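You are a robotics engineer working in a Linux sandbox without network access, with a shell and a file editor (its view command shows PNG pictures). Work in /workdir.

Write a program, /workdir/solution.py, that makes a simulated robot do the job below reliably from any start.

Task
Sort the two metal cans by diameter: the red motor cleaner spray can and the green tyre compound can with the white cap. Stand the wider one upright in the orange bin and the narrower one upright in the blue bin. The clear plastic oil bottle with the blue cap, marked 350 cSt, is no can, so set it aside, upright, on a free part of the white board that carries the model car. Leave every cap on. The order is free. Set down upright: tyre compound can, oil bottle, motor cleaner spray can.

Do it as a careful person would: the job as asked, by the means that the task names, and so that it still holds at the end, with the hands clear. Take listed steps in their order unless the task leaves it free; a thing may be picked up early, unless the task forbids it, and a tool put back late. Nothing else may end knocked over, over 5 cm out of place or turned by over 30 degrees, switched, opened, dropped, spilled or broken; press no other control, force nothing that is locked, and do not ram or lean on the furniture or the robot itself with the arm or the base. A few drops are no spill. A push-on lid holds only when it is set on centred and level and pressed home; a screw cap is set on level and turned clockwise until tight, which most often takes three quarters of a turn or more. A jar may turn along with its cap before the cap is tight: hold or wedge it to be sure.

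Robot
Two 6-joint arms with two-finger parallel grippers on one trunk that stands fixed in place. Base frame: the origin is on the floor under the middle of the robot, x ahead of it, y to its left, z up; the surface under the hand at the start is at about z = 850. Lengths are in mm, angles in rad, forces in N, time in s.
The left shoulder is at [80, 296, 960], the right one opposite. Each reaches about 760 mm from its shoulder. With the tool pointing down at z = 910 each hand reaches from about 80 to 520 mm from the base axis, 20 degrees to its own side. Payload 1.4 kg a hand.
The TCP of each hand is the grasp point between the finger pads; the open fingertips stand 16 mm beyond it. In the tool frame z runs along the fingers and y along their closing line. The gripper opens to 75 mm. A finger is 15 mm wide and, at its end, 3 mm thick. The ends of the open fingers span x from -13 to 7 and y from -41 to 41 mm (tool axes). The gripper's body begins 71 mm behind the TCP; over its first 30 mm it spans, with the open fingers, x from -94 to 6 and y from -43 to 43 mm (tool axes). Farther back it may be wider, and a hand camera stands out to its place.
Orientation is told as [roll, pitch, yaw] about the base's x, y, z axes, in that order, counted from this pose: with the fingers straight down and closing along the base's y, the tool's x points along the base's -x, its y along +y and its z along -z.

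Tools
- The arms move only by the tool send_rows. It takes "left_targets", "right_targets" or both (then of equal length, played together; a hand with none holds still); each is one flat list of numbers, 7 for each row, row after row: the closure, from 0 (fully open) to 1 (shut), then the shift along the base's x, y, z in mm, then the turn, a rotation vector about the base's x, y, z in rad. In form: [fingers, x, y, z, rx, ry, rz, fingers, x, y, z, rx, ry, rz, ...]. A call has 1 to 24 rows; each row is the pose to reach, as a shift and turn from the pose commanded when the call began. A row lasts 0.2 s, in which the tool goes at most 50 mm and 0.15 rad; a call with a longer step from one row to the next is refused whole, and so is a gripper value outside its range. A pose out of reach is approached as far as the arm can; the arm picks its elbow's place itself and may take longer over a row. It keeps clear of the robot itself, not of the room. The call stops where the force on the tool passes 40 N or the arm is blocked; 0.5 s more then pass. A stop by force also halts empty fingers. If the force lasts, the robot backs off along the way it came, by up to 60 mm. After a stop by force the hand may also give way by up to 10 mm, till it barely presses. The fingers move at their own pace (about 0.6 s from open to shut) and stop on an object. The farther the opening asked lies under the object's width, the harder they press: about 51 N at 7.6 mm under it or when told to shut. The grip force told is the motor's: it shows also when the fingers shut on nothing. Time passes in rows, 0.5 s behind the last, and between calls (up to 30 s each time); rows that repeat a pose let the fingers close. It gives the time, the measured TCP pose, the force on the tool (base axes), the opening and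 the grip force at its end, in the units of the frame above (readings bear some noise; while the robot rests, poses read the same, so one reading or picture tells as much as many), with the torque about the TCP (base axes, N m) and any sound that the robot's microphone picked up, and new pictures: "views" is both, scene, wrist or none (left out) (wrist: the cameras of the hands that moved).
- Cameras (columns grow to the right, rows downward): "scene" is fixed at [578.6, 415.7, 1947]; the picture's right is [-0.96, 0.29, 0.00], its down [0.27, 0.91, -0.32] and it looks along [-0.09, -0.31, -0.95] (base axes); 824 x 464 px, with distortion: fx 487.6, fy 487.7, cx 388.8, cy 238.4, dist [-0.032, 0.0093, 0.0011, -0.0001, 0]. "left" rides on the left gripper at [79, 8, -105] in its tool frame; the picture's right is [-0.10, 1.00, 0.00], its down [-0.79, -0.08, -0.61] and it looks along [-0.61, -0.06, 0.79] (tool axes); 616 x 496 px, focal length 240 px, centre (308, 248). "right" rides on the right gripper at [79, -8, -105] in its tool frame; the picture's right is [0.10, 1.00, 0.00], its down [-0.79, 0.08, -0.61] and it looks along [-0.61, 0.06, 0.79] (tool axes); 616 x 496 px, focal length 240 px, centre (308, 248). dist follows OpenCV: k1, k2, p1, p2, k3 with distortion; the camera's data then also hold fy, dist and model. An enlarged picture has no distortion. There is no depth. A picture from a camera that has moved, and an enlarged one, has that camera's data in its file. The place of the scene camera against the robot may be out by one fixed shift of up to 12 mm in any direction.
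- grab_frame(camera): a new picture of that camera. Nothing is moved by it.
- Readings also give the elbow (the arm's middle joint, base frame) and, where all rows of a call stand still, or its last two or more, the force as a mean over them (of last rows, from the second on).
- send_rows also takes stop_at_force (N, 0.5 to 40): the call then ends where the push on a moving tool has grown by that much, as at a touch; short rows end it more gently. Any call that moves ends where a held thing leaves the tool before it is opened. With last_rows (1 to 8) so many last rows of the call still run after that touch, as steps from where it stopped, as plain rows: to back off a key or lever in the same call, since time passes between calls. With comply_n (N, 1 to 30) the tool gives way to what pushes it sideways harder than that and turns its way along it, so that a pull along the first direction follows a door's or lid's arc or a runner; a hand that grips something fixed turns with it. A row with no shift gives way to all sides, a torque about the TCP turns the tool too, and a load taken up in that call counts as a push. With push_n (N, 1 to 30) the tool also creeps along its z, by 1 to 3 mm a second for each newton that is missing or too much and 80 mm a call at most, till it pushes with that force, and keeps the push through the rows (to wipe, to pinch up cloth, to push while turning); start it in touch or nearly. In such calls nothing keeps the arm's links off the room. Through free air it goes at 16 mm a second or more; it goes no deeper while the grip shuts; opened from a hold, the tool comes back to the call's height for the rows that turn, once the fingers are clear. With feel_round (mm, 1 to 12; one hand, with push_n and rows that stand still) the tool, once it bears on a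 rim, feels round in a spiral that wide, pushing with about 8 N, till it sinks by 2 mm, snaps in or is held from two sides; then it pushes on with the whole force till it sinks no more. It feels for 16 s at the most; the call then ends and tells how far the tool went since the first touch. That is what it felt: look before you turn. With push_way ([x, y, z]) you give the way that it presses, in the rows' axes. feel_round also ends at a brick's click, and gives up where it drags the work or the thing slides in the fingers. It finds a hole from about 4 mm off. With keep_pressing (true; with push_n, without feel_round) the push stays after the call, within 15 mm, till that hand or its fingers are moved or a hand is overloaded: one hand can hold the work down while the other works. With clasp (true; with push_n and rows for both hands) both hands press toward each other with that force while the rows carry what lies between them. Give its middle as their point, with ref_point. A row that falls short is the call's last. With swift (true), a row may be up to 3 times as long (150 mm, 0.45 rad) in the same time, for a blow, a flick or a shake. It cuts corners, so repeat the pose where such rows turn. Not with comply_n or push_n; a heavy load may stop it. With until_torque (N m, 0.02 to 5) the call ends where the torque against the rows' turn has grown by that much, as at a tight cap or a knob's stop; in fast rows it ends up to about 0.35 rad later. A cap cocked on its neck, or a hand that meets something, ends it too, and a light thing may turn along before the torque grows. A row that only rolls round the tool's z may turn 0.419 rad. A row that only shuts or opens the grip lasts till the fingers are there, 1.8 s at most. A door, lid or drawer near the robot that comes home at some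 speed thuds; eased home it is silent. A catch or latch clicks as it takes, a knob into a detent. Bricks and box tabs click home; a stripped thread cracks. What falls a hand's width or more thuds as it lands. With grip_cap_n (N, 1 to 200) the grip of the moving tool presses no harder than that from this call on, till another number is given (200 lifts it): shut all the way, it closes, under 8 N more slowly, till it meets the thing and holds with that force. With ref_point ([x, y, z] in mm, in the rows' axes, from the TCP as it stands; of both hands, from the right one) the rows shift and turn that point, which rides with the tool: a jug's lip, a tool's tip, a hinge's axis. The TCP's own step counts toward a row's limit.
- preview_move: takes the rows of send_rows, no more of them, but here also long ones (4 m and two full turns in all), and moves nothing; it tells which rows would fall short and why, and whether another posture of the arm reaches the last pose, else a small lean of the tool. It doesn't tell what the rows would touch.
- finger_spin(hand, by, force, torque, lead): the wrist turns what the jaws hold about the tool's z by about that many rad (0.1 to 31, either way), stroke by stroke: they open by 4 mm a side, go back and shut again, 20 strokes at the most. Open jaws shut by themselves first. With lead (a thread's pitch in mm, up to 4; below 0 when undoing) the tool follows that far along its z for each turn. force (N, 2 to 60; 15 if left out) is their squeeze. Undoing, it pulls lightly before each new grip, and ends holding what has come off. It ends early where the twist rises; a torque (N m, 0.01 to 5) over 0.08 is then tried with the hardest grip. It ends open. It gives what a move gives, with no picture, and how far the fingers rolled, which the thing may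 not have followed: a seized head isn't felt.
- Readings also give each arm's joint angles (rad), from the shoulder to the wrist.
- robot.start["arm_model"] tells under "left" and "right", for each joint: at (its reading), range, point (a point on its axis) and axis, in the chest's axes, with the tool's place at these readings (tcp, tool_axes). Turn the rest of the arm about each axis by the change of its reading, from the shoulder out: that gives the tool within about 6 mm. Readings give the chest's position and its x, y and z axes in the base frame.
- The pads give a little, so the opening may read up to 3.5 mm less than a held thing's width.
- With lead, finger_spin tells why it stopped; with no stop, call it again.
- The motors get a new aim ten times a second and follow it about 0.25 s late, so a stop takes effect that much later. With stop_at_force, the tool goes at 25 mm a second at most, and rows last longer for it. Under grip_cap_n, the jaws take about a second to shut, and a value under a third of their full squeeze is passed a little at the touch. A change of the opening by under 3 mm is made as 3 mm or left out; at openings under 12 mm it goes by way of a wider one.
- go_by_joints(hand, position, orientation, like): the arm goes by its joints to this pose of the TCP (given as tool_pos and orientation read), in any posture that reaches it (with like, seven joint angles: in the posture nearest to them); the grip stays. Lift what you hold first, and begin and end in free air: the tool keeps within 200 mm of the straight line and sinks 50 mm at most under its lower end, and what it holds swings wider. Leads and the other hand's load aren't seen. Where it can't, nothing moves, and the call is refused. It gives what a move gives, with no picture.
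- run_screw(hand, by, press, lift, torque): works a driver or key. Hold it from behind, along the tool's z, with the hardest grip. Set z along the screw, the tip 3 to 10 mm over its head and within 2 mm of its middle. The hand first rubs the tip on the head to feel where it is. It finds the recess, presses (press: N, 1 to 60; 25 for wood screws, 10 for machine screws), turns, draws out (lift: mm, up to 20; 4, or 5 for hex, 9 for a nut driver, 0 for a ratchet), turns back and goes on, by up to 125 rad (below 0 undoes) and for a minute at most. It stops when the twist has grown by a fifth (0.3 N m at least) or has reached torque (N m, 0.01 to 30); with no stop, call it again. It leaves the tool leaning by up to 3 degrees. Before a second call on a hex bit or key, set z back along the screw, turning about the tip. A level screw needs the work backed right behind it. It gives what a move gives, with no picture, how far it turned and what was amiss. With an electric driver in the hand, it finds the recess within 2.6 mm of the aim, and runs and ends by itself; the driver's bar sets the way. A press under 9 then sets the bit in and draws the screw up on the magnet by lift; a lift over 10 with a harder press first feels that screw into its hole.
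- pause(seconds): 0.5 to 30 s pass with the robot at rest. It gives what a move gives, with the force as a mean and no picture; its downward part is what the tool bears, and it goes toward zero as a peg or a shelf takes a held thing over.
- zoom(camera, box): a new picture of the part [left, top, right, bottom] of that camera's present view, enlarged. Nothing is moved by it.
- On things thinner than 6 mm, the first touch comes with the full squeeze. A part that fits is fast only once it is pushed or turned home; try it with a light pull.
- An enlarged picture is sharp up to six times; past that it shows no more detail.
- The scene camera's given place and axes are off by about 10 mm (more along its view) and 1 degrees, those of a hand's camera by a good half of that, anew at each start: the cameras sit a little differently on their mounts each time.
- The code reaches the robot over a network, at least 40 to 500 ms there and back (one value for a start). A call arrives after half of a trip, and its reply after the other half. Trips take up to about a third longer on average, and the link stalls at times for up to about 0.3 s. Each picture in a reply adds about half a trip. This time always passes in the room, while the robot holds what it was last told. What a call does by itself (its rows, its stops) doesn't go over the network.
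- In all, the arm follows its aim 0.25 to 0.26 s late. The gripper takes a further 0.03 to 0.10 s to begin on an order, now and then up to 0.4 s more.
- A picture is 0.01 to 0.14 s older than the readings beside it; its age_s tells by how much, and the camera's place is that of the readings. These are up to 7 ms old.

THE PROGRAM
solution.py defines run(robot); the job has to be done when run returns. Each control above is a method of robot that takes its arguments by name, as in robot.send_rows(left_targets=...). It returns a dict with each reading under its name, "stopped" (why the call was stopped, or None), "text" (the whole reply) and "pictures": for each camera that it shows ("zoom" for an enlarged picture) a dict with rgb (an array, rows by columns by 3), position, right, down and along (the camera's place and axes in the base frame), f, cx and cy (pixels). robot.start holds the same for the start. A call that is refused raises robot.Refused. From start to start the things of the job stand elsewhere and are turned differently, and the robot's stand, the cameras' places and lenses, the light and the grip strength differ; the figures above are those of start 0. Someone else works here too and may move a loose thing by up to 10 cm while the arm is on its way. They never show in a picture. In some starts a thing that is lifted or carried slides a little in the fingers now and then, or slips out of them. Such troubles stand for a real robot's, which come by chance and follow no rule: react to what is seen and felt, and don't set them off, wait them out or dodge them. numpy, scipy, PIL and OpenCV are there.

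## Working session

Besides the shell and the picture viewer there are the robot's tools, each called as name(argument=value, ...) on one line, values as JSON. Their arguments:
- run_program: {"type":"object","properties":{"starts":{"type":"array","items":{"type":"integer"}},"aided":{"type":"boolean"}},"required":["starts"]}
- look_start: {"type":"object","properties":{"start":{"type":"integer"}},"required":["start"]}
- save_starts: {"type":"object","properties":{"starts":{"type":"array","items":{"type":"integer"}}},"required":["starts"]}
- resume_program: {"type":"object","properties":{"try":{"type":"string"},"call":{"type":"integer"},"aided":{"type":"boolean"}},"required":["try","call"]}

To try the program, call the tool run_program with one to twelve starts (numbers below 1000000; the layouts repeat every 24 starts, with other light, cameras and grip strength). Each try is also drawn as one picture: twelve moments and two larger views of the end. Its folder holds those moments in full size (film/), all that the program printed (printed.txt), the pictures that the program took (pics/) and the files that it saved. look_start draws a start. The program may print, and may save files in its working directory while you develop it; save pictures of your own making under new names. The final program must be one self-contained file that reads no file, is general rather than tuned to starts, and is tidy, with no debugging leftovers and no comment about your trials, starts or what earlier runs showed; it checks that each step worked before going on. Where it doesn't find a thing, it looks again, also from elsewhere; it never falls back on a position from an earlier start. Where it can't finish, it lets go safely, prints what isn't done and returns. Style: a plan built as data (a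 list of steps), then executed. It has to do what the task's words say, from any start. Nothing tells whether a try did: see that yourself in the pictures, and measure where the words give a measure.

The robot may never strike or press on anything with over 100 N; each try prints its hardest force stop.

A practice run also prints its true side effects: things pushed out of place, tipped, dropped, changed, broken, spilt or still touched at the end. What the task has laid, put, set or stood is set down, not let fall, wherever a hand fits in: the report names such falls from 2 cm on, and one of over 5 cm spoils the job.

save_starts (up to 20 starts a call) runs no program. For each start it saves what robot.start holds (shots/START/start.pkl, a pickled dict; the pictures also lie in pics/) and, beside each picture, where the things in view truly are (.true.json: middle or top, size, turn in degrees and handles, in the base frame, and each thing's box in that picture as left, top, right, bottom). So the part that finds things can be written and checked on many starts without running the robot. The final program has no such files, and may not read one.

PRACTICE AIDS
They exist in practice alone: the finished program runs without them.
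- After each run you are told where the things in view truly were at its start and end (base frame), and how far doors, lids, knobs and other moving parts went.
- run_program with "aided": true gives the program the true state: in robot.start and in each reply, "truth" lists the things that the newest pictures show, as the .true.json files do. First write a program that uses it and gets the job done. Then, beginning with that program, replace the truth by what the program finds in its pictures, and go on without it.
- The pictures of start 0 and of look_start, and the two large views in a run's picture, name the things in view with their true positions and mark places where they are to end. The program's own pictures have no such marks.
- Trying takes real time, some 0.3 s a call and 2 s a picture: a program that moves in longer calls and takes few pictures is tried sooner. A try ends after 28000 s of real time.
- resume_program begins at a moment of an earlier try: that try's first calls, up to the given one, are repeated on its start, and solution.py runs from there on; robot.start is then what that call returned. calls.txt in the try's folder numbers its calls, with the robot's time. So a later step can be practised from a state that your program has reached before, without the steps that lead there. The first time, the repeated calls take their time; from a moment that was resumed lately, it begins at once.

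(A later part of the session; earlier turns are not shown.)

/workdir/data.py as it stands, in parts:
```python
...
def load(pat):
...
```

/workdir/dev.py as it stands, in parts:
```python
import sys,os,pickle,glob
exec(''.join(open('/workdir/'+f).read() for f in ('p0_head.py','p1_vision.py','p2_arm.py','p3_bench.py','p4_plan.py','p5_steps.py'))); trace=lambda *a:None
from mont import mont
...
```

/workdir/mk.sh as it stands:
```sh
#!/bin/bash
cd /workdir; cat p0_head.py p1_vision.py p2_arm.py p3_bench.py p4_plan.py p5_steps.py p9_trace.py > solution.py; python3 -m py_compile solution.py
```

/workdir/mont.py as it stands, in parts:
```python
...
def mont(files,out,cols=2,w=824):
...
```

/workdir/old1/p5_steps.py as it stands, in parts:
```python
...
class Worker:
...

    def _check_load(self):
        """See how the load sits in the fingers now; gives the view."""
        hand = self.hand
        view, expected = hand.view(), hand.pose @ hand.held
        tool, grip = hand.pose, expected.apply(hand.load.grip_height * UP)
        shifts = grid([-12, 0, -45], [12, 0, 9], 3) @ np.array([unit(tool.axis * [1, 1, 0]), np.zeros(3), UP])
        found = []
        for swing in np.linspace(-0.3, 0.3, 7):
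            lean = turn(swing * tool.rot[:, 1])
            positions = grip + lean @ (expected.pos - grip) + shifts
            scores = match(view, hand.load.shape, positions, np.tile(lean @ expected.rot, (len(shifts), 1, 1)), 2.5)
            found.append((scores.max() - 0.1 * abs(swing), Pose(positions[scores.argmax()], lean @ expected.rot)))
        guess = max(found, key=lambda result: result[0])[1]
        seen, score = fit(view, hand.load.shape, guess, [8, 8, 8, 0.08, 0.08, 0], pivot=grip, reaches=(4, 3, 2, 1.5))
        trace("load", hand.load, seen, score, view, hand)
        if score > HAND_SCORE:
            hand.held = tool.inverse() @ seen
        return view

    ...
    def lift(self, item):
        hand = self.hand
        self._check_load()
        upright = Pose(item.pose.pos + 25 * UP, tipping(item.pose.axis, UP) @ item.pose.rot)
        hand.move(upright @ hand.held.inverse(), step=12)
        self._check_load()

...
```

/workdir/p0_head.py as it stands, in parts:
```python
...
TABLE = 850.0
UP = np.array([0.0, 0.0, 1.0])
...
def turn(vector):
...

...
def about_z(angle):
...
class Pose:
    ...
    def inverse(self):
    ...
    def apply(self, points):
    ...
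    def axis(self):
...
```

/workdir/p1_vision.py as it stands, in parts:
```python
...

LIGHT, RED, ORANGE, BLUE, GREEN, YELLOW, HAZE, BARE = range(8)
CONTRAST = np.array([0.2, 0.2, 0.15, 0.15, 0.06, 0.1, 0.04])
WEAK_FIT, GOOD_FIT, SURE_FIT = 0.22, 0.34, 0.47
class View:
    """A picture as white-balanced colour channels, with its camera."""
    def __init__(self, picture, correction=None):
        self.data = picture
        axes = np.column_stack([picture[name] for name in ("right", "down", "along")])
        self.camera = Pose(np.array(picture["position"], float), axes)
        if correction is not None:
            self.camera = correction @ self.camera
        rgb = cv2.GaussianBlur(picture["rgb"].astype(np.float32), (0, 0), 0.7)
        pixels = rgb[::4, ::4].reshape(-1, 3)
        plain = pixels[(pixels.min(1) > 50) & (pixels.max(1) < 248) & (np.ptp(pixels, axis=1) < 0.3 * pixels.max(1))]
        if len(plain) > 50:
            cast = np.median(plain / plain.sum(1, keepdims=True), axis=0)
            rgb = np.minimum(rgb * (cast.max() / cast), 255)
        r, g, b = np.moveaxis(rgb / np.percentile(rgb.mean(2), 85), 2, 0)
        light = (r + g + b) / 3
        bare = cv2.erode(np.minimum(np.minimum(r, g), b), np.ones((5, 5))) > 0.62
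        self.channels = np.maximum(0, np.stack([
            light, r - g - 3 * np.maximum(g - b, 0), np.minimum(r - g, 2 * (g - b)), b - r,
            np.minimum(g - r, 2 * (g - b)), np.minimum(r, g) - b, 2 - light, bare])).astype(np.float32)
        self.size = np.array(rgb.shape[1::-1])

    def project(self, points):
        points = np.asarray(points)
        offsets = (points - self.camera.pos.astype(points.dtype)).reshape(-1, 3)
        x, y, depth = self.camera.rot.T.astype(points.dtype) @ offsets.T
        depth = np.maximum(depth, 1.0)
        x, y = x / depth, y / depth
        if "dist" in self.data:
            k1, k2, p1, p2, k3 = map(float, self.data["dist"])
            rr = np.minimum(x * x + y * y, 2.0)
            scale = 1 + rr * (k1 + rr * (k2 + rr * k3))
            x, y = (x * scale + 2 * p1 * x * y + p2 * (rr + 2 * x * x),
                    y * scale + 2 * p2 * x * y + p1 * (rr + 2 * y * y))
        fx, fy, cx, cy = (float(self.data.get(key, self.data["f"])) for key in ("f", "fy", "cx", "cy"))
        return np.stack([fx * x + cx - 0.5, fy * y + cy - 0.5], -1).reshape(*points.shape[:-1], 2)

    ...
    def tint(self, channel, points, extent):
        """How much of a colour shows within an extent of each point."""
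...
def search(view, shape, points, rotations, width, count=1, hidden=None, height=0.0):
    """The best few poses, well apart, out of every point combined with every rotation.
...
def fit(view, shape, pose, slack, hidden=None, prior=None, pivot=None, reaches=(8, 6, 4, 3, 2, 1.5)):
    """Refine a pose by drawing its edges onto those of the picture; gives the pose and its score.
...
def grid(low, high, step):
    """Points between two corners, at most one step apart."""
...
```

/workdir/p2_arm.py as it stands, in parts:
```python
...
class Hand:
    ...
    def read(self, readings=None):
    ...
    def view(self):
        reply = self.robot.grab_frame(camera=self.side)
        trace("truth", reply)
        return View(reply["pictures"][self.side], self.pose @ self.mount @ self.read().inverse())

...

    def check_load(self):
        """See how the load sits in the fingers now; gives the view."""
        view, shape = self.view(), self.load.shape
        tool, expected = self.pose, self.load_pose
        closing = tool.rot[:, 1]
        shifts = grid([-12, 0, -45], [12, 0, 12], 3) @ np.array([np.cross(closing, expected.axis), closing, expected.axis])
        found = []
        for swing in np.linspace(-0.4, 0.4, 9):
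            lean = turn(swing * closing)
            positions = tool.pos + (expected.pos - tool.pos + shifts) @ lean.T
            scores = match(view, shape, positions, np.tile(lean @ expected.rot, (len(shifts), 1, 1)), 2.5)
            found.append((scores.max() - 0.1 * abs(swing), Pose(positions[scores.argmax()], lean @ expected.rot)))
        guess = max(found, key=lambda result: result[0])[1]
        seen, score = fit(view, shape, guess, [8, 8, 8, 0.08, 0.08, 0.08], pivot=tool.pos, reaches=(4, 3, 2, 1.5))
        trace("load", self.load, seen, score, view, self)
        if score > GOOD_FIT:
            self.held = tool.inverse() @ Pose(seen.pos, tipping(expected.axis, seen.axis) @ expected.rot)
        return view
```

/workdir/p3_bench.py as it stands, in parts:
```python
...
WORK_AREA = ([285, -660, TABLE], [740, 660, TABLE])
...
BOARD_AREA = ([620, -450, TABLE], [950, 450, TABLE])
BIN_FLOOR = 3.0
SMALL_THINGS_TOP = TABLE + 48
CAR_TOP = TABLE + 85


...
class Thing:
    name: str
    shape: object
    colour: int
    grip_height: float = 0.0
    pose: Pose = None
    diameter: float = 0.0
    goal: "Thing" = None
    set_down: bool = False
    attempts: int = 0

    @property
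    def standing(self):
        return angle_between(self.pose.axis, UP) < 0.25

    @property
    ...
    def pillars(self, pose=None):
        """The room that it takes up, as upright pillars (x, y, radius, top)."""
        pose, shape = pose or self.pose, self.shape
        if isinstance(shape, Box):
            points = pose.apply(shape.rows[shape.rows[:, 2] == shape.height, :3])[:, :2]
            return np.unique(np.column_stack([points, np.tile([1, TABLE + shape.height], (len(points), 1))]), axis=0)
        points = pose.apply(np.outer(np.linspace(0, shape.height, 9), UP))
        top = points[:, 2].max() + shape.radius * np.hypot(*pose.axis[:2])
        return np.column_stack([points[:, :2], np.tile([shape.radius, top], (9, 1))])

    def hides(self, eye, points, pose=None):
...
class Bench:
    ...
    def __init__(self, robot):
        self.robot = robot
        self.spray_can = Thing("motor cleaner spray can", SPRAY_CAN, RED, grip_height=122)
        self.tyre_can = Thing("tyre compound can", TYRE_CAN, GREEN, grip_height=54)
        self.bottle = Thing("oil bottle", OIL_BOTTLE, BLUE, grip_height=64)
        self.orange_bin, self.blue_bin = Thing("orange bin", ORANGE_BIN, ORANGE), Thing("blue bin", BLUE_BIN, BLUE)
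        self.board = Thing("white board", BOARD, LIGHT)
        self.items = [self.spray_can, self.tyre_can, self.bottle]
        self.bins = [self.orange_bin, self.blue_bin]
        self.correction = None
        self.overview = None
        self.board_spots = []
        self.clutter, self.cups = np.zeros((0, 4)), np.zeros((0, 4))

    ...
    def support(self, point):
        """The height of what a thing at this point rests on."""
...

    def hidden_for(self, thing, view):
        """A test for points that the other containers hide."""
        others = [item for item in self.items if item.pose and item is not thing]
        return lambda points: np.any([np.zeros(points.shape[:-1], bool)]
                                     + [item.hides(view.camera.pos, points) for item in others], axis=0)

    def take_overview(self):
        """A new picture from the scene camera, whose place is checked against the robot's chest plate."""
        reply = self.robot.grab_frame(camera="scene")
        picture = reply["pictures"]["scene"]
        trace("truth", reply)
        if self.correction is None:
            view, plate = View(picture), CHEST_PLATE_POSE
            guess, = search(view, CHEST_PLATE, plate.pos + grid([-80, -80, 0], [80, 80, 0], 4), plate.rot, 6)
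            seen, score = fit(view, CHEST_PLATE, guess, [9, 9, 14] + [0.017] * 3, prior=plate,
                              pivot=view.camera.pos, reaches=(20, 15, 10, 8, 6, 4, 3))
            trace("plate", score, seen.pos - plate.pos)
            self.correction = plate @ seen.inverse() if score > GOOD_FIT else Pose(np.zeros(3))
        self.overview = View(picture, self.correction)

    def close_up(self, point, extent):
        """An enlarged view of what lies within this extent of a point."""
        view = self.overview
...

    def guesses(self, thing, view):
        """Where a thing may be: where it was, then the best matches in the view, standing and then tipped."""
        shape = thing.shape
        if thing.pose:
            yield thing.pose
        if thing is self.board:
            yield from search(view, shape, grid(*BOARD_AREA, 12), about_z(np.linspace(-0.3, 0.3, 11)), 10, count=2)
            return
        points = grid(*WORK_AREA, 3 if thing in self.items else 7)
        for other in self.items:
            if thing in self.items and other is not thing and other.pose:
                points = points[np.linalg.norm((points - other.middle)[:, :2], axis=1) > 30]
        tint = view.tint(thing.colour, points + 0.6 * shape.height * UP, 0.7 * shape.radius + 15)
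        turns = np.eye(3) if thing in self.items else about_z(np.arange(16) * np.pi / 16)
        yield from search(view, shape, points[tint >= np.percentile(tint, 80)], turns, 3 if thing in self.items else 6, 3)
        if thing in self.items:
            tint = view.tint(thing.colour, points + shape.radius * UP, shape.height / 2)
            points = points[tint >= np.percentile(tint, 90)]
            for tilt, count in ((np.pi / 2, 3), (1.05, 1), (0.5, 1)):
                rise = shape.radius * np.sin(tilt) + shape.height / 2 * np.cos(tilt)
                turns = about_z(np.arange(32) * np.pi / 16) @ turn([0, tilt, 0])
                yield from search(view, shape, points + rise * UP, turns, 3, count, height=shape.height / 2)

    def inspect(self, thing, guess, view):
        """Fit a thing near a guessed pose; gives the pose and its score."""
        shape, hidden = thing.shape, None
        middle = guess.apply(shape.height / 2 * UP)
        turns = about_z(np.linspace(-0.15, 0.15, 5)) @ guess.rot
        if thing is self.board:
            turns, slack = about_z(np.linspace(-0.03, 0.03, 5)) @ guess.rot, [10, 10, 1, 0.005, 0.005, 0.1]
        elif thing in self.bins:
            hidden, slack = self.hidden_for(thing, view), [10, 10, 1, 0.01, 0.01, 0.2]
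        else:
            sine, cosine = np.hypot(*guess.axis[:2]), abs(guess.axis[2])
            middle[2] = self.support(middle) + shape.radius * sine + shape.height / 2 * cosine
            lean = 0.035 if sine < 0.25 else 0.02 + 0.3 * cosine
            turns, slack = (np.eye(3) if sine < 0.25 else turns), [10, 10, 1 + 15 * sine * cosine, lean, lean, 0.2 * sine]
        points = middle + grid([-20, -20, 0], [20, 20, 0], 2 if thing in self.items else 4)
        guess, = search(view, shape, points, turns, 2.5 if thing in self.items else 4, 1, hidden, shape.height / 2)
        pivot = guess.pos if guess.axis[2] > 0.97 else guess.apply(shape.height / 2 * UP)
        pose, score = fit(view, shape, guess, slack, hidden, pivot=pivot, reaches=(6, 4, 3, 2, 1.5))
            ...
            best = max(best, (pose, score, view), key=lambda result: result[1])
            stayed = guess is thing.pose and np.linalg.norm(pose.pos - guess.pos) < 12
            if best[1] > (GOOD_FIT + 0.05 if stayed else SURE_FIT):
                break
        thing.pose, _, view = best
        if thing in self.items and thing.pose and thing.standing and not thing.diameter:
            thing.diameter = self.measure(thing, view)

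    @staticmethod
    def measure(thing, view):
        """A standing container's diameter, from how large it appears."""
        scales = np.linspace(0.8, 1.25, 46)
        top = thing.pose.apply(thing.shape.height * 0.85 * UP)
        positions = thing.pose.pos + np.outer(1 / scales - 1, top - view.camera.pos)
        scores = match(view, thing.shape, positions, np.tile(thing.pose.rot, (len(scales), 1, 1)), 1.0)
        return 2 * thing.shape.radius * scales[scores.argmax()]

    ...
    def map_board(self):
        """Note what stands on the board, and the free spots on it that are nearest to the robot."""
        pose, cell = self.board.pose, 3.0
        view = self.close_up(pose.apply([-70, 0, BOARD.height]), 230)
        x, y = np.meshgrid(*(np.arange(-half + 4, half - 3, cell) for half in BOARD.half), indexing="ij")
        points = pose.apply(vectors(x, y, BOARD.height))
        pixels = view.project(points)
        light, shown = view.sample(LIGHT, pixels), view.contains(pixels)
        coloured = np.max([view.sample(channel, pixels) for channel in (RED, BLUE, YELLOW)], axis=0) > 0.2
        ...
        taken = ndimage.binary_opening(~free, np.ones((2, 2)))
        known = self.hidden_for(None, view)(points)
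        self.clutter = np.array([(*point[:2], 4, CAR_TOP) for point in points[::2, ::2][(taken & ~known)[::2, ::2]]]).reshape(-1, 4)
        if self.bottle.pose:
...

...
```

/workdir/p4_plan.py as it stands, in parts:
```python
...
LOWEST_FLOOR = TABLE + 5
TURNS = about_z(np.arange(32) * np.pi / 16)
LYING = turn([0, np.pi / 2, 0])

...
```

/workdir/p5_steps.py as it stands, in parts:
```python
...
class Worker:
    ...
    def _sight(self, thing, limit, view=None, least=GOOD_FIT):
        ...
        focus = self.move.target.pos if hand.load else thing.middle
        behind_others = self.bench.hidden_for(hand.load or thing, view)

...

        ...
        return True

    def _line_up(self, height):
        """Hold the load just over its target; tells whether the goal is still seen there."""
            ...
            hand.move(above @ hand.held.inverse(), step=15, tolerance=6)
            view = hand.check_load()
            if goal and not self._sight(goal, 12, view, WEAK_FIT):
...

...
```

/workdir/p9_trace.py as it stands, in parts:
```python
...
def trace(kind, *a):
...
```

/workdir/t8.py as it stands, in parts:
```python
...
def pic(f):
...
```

View /workdir/v/a.png

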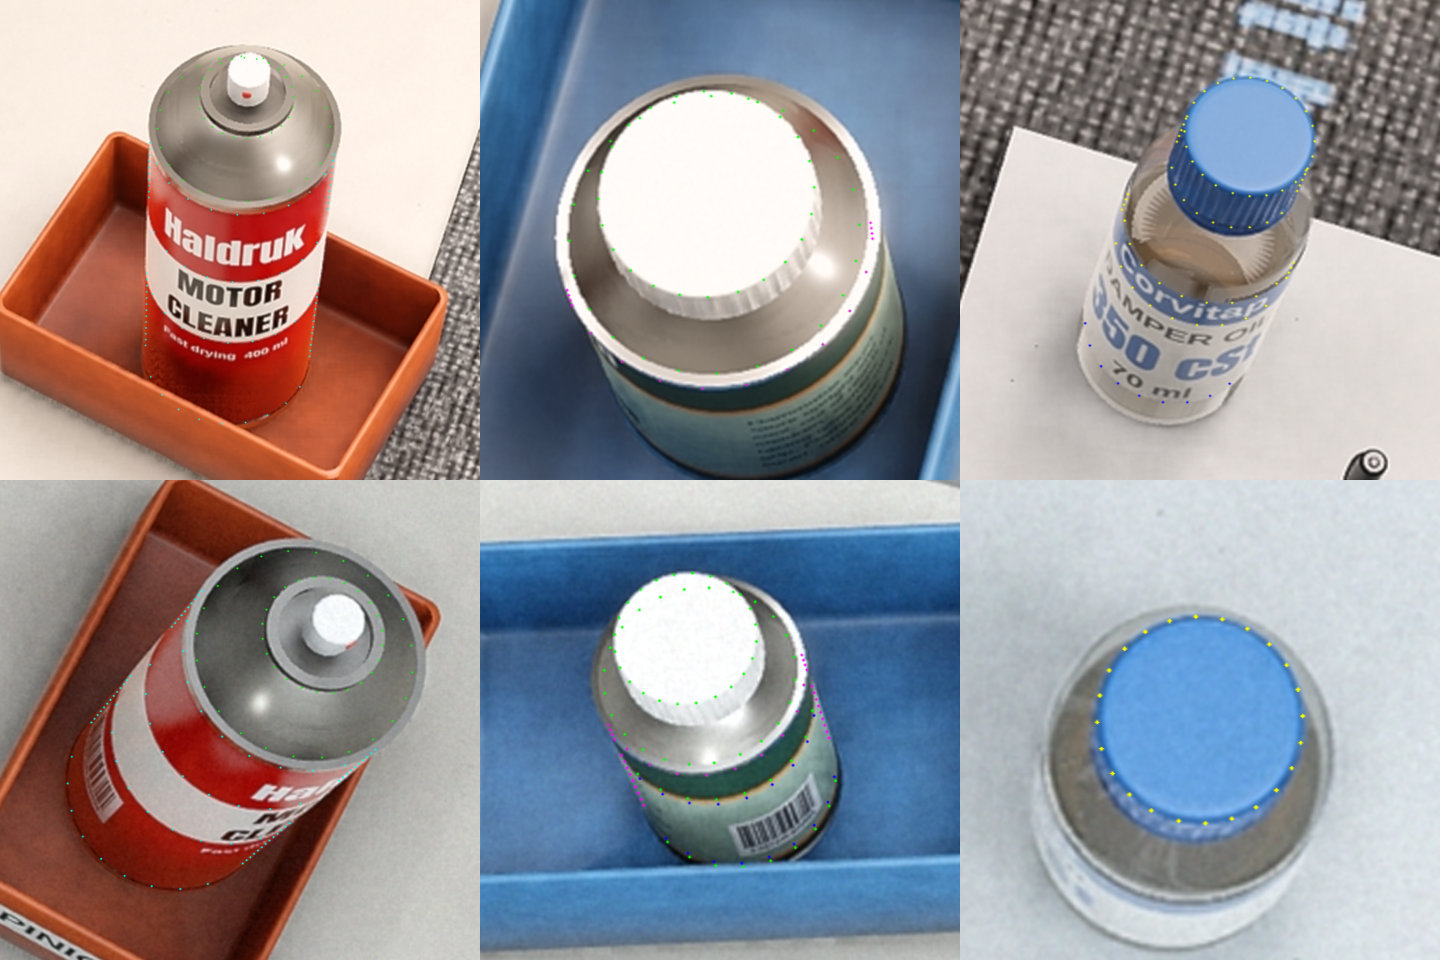

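```bash
cd /workdir && df -h . | tail -1 && python3 - <<'E'
import re
def sub(f,a,b,n=1):
    s=open(f).read(); assert s.count(a)>=1,(f,a); open(f,'w').write(s.replace(a,b) if n==0 else s.replace(a,b,n))
sub('p1_vision.py','''            light, r - g - 3 * np.maximum(g - b, 0), np.minimum(r - g, 2 * (g - b)), b - r,
            np.minimum(g - r, 2 * (g - b)), np.minimum(r, g) - b, 2 - light, bare])).astype(np.float32)''',
'''            light, r - g - np.clip(3 * (g - b), 0, g), np.minimum(r - g, 2 * (g - b)), b - r,
            np.minimum(g - r, 2 * (g - b) + 0.1), np.minimum(r, g) - b, 2 - light, bare])).astype(np.float32)''')
sub('p3_bench.py','''    pose: Pose = None
    diameter''','''    pose: Pose = None
    last_seen: Pose = None
    diameter''')
sub('p3_bench.py','''        pose, shape = pose or self.pose, self.shape
        ends =''','''        """Which points it hides from the eye."""
        pose, shape = pose or self.pose, self.shape
        if isinstance(shape, Box):
            eye, points = pose.inverse().apply(eye), pose.inverse().apply(points)
            at_rim = points + (eye - points) * np.maximum(shape.height - points[..., 2:], 0) / (eye[2] - points[..., 2:])
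            return np.not_equal(*((np.abs(part[..., :2]) < shape.half).all(-1) for part in (points, at_rim)))
        ends =''')
sub('p3_bench.py','''        """A test for points that the other containers hide."""
        others = [item for item in self.items if item.pose and item is not thing]
        return lambda points: np.any([np.zeros(points.shape[:-1], bool)]
                                     + [item.hides(view.camera.pos, points) for item in others], axis=0)''',
'''        """A test for the points that other things hide, apart from those left out."""
        others = [thing for thing in self.items + self.bins if thing.pose and thing not in left_out]
        return lambda points: np.any([np.zeros(points.shape[:-1], bool)]
                                     + [thing.hides(view.camera.pos, points) for thing in others], axis=0)''')
sub('p3_bench.py','def hidden_for(self, thing, view):','def hidden_in(self, view, *left_out):')
sub('p3_bench.py','self.hidden_for(None, view)','self.hidden_in(view)')
sub('p5_steps.py','self.bench.hidden_for(hand.load or thing, view)','self.bench.hidden_in(view, thing, hand.load)')
E
python3 - <<'E'
import sys; sys.path.insert(0,'/workdir')
from t8 import *
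ims=[]
for d in ('runs/011_start7','runs/011_start1','runs/010_start4','runs/010_start6'):
    fs=sorted(glob.glob(d+'/pics/*_scene.json')); a,b=View(pic(fs[1])),View(pic(fs[-1]))
    df=np.abs(a.channels[:6]-b.channels[:6]).max(0); df=cv2.blur(df,(3,3))
    print(np.percentile(df,[50,90,99])*100)
    ims.append(cv2.cvtColor(np.clip(df*1000,0,255).astype(np.uint8),cv2.COLOR_GRAY2BGR))
mont(ims,'v/a.png',2,700)
E
```

```text
/dev/vda        252G  2.9G   79G   4% /
[ 0.3  1.  35.8]
[ 1.3  2.5 25.5]
[ 0.7  1.4 29.8]
[ 0.5  1.9 35.6]
```

View /workdir/v/a.png

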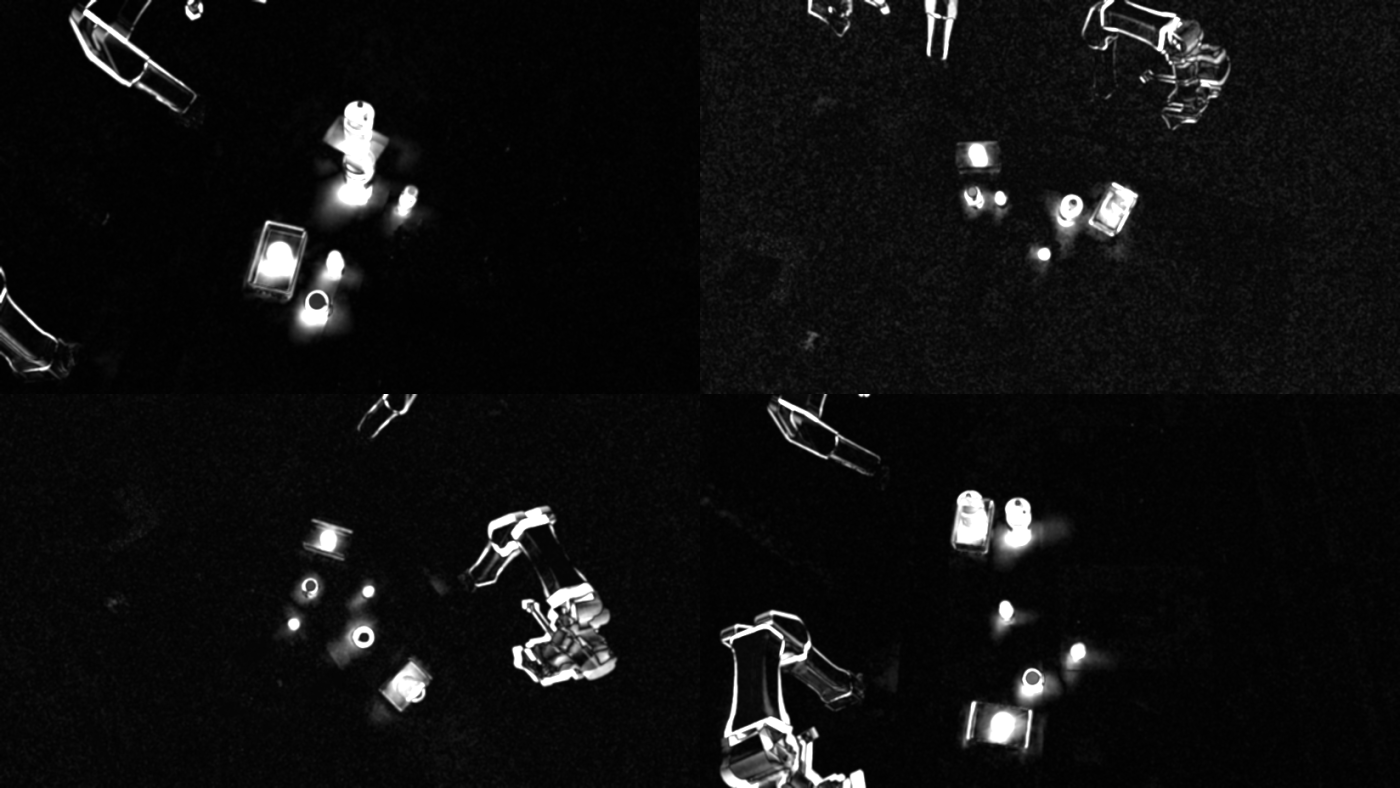

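```bash
cd /workdir && cat > ed.py <<'E'
def sub(f,a,b,n=1):
    s=open(f).read(); assert s.count(a)>=1,(f,a); open(f,'w').write(s.replace(a,b) if n==0 else s.replace(a,b,n))
def between(f,a,b,new):
    s=open(f).read(); i=s.index(a); j=s.index(b,i) if b else len(s); open(f,'w').write(s[:i]+new+s[j:])
E
python3 - <<'E'
from ed import *
sub('p1_vision.py','HAZE, BARE = range(8)','HAZE, BARE, CHANGED = range(9)')
sub('p1_vision.py','2 - light, bare])).astype','2 - light, bare, 0 * light])).astype')
sub('p1_vision.py','''    def project(self, points):''','''    def compare(self, earlier):
        """Mark what differs from an earlier picture of the same camera."""
        self.channels[CHANGED] = np.abs(self.channels[:HAZE] - earlier.channels[:HAZE]).max(0) > 0.14

    def project(self, points):''')
sub('p3_bench.py','''        self.overview = None
''','''        self.overview, self.first_overview = None, None
''')
sub('p3_bench.py','''        self.overview = View(picture, self.correction)
''','''        self.overview = View(picture, self.correction)
        self.first_overview = self.first_overview or self.overview
        self.overview.compare(self.first_overview)
''')
between('p3_bench.py','    def guesses(','    @staticmethod','''    def guesses(self, thing, view):
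        """Where a thing may be: where it was, then the best matches in the view, standing and then tipped."""
        def most_colourful(height, extent, count):
            return points[np.argsort(-view.tint(thing.colour, points + height * UP, extent))[:count]]

        shape = thing.shape
        if thing.last_seen:
            yield thing.last_seen
        if thing is self.board:
            yield from search(view, shape, grid(*BOARD_AREA, 12), about_z(np.linspace(-0.3, 0.3, 11)), 10, count=2)
            return
        points = grid(*WORK_AREA, 3 if thing in self.items else 7)
        if view is not self.overview:
            points = points[np.linalg.norm(points - view.camera.pos, axis=1) < HAND_CAMERA_RANGE]
        elif thing.last_seen:
            points = points[view.tint(CHANGED, points + 0.4 * shape.height * UP, shape.radius + 10) > 0.08]
        for other in self.items:
            if thing in self.items and other is not thing and other.pose:
                points = points[np.linalg.norm((points - other.middle)[:, :2], axis=1) > 30]
        if not len(points):
            return
        if thing in self.bins:
            yield from search(view, shape, most_colourful(30, 75, 2500), about_z(np.arange(16) * np.pi / 16), 6, 3)
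            return
        yield from search(view, shape, most_colourful(0.6 * shape.height, 0.7 * shape.radius + 15, 13000), np.eye(3), 3, 3)
        if view is self.overview:
            for tilt, count in ((np.pi / 2, 3), (1.05, 1), (0.5, 1)):
                rise = shape.radius * np.sin(tilt) + shape.height / 2 * np.cos(tilt)
                yield from search(view, shape, most_colourful(rise, shape.height / 2, 3000) + rise * UP,
                                  TURNS @ turn([0, tilt, 0]), 3, count, height=shape.height / 2)

    def inspect(self, thing, guess, view):
        """Fit a thing near a guessed pose; gives the pose and its score."""
        shape, hidden = thing.shape, self.hidden_in(view, thing)
        middle = guess.apply(shape.height / 2 * UP)
        sine, cosine = np.hypot(*guess.axis[:2]), abs(guess.axis[2])
        if isinstance(shape, Box):
            middle[2] = TABLE + shape.height / 2
            turns = about_z(np.arctan2(guess.rot[1, 0], guess.rot[0, 0]) + np.linspace(-12, 12, 9) / shape.radius)
            slack = [10, 10, 1, 0.005, 0.005, 0.1]
        elif sine < 0.25:
            middle[2] = self.support(middle) + shape.height / 2
            turns, slack = np.eye(3), [10, 10, 1, 0.035, 0.035, 0]
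        else:
            middle[2] = self.support(middle) + shape.radius * sine + shape.height / 2 * cosine
            turns = about_z(np.linspace(-0.15, 0.15, 5)) @ guess.rot
            slack = [10, 10, 1 + 15 * sine * cosine, 0.02 + 0.3 * cosine, 0.02 + 0.3 * cosine, 0.2]
        points = middle + grid([-20, -20, 0], [20, 20, 0], 2.5)
        guess, = search(view, shape, points, turns, 2.5, 1, hidden, shape.height / 2)
        pivot = guess.pos if sine < 0.25 else guess.apply(shape.height / 2 * UP)
        pose, score = fit(view, shape, guess, slack, hidden, pivot=pivot, reaches=(6, 4, 3, 2, 1.5))
        trace("inspect", thing.name, pose.pos, pose.axis, score)
        return pose, score

    def find(self, thing, hand_view=None):
        """Look for a thing in the overview and in close-ups of it, or else in a hand's view."""
        shape = thing.shape
        thing.last_seen = thing.pose or thing.last_seen
        best = (SURE_FIT if hand_view else GOOD_FIT, None, None)
        for guess in self.guesses(thing, hand_view or self.overview):
            view = hand_view or self.close_up(guess.apply(shape.height / 2 * UP), max(shape.radius, shape.height / 3) + 55)
            pose, score = self.inspect(thing, guess, view)
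            stayed = guess is thing.last_seen and np.linalg.norm(pose.pos - guess.pos) < 15
            best = max(best, (score + 0.12 * stayed, pose, view), key=lambda result: result[0])
            if best[0] > SURE_FIT:
                break
        _, thing.pose, view = best
        if thing in self.items and thing.pose and thing.standing and not thing.diameter:
            thing.diameter = self.measure(thing, view)

''')
sub('p3_bench.py','BIN_FLOOR = 3.0\n','BIN_FLOOR = 3.0\nHAND_CAMERA_RANGE = 520.0\nTURNS = about_z(np.arange(32) * np.pi / 16)\n')
sub('p4_plan.py','TURNS = about_z(np.arange(32) * np.pi / 16)\n','')
sub('p2_arm.py','''    def check_load(self):
        """See how the load sits in the fingers now; gives the view."""
        view, shape = self.view(), self.load.shape
        tool, expected = self.pose, self.load_pose''','''    def check_load(self, view, hidden):
        """See how the load sits in the fingers now."""
        shape, tool, expected = self.load.shape, self.pose, self.load_pose''')
sub('p2_arm.py','(len(shifts), 1, 1)), 2.5)','(len(shifts), 1, 1)), 2.5, hidden)')
sub('p2_arm.py','[8, 8, 8, 0.08, 0.08, 0.08], pivot','[8, 8, 8, 0.08, 0.08, 0.08], hidden, pivot')
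sub('p2_arm.py','''@ expected.rot)
        return view
''','''@ expected.rot)
''')
sub('p5_steps.py','hand.check_load()','self._check_load()',0)
sub('p5_steps.py','''    def _line_up(''','''    def _check_load(self):
        view = self.hand.view()
        self.hand.check_load(view, self.bench.hidden_in(view, self.hand.load))
        return view

    def _line_up(''')
sub('p2_arm.py','''        trace("truth", reply)
''','')
sub('p3_bench.py','''        trace("truth", reply)
''','')
open('p9_trace.py','a').write('''

class _Proxy:
    def __init__(self, robot):
        self._r, self.start, self.Refused, self._k = robot, robot.start, robot.Refused, 0
        self._f = open("truth.jsonl", "w", buffering=1)

    def __getattr__(self, name):
        def call(**kw):
            import json
            r = getattr(self._r, name)(**kw)
            self._k += 1
            if r.get("truth"):
                keep = ("parts bin", "motor cleaner can", "tyre compound can", "damper oil bottle", "measuring cup", "set-up board")
                print(json.dumps([self._k, [t for t in r["truth"] if t["name"] in keep]]), file=self._f)
                trace("truth", r)
            return r
        return call


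_run = run


def run(robot):
    _run(_Proxy(robot))
''')
E
./mk.sh && python3 t11.py && python3 t10.py
```

```text
[482.7 391.6 853. ] 0.32
[405.7  43.1 853.2] 0.5
[641.9 257.4 867.2] 0.52
[434.4 440.4 853.1] 0.47
[376.5 -67.3 853.1] 0.44
[650.  248.4 867.1] 0.78
[436.  433.2 849.7] 0.5247106566982603Traceback (most recent call last):
  File "/workdir/t10.py", line 15, in <module>
    print(match(z,ORANGE_BIN,g.pos[None],g.rot[None],2,B.hidden_for(B.orange_bin,z)))
                                                       ^^^^^^^^^^^^
AttributeError: 'Bench' object has no attribute 'hidden_for'. Did you mean: 'hidden_in'?
```

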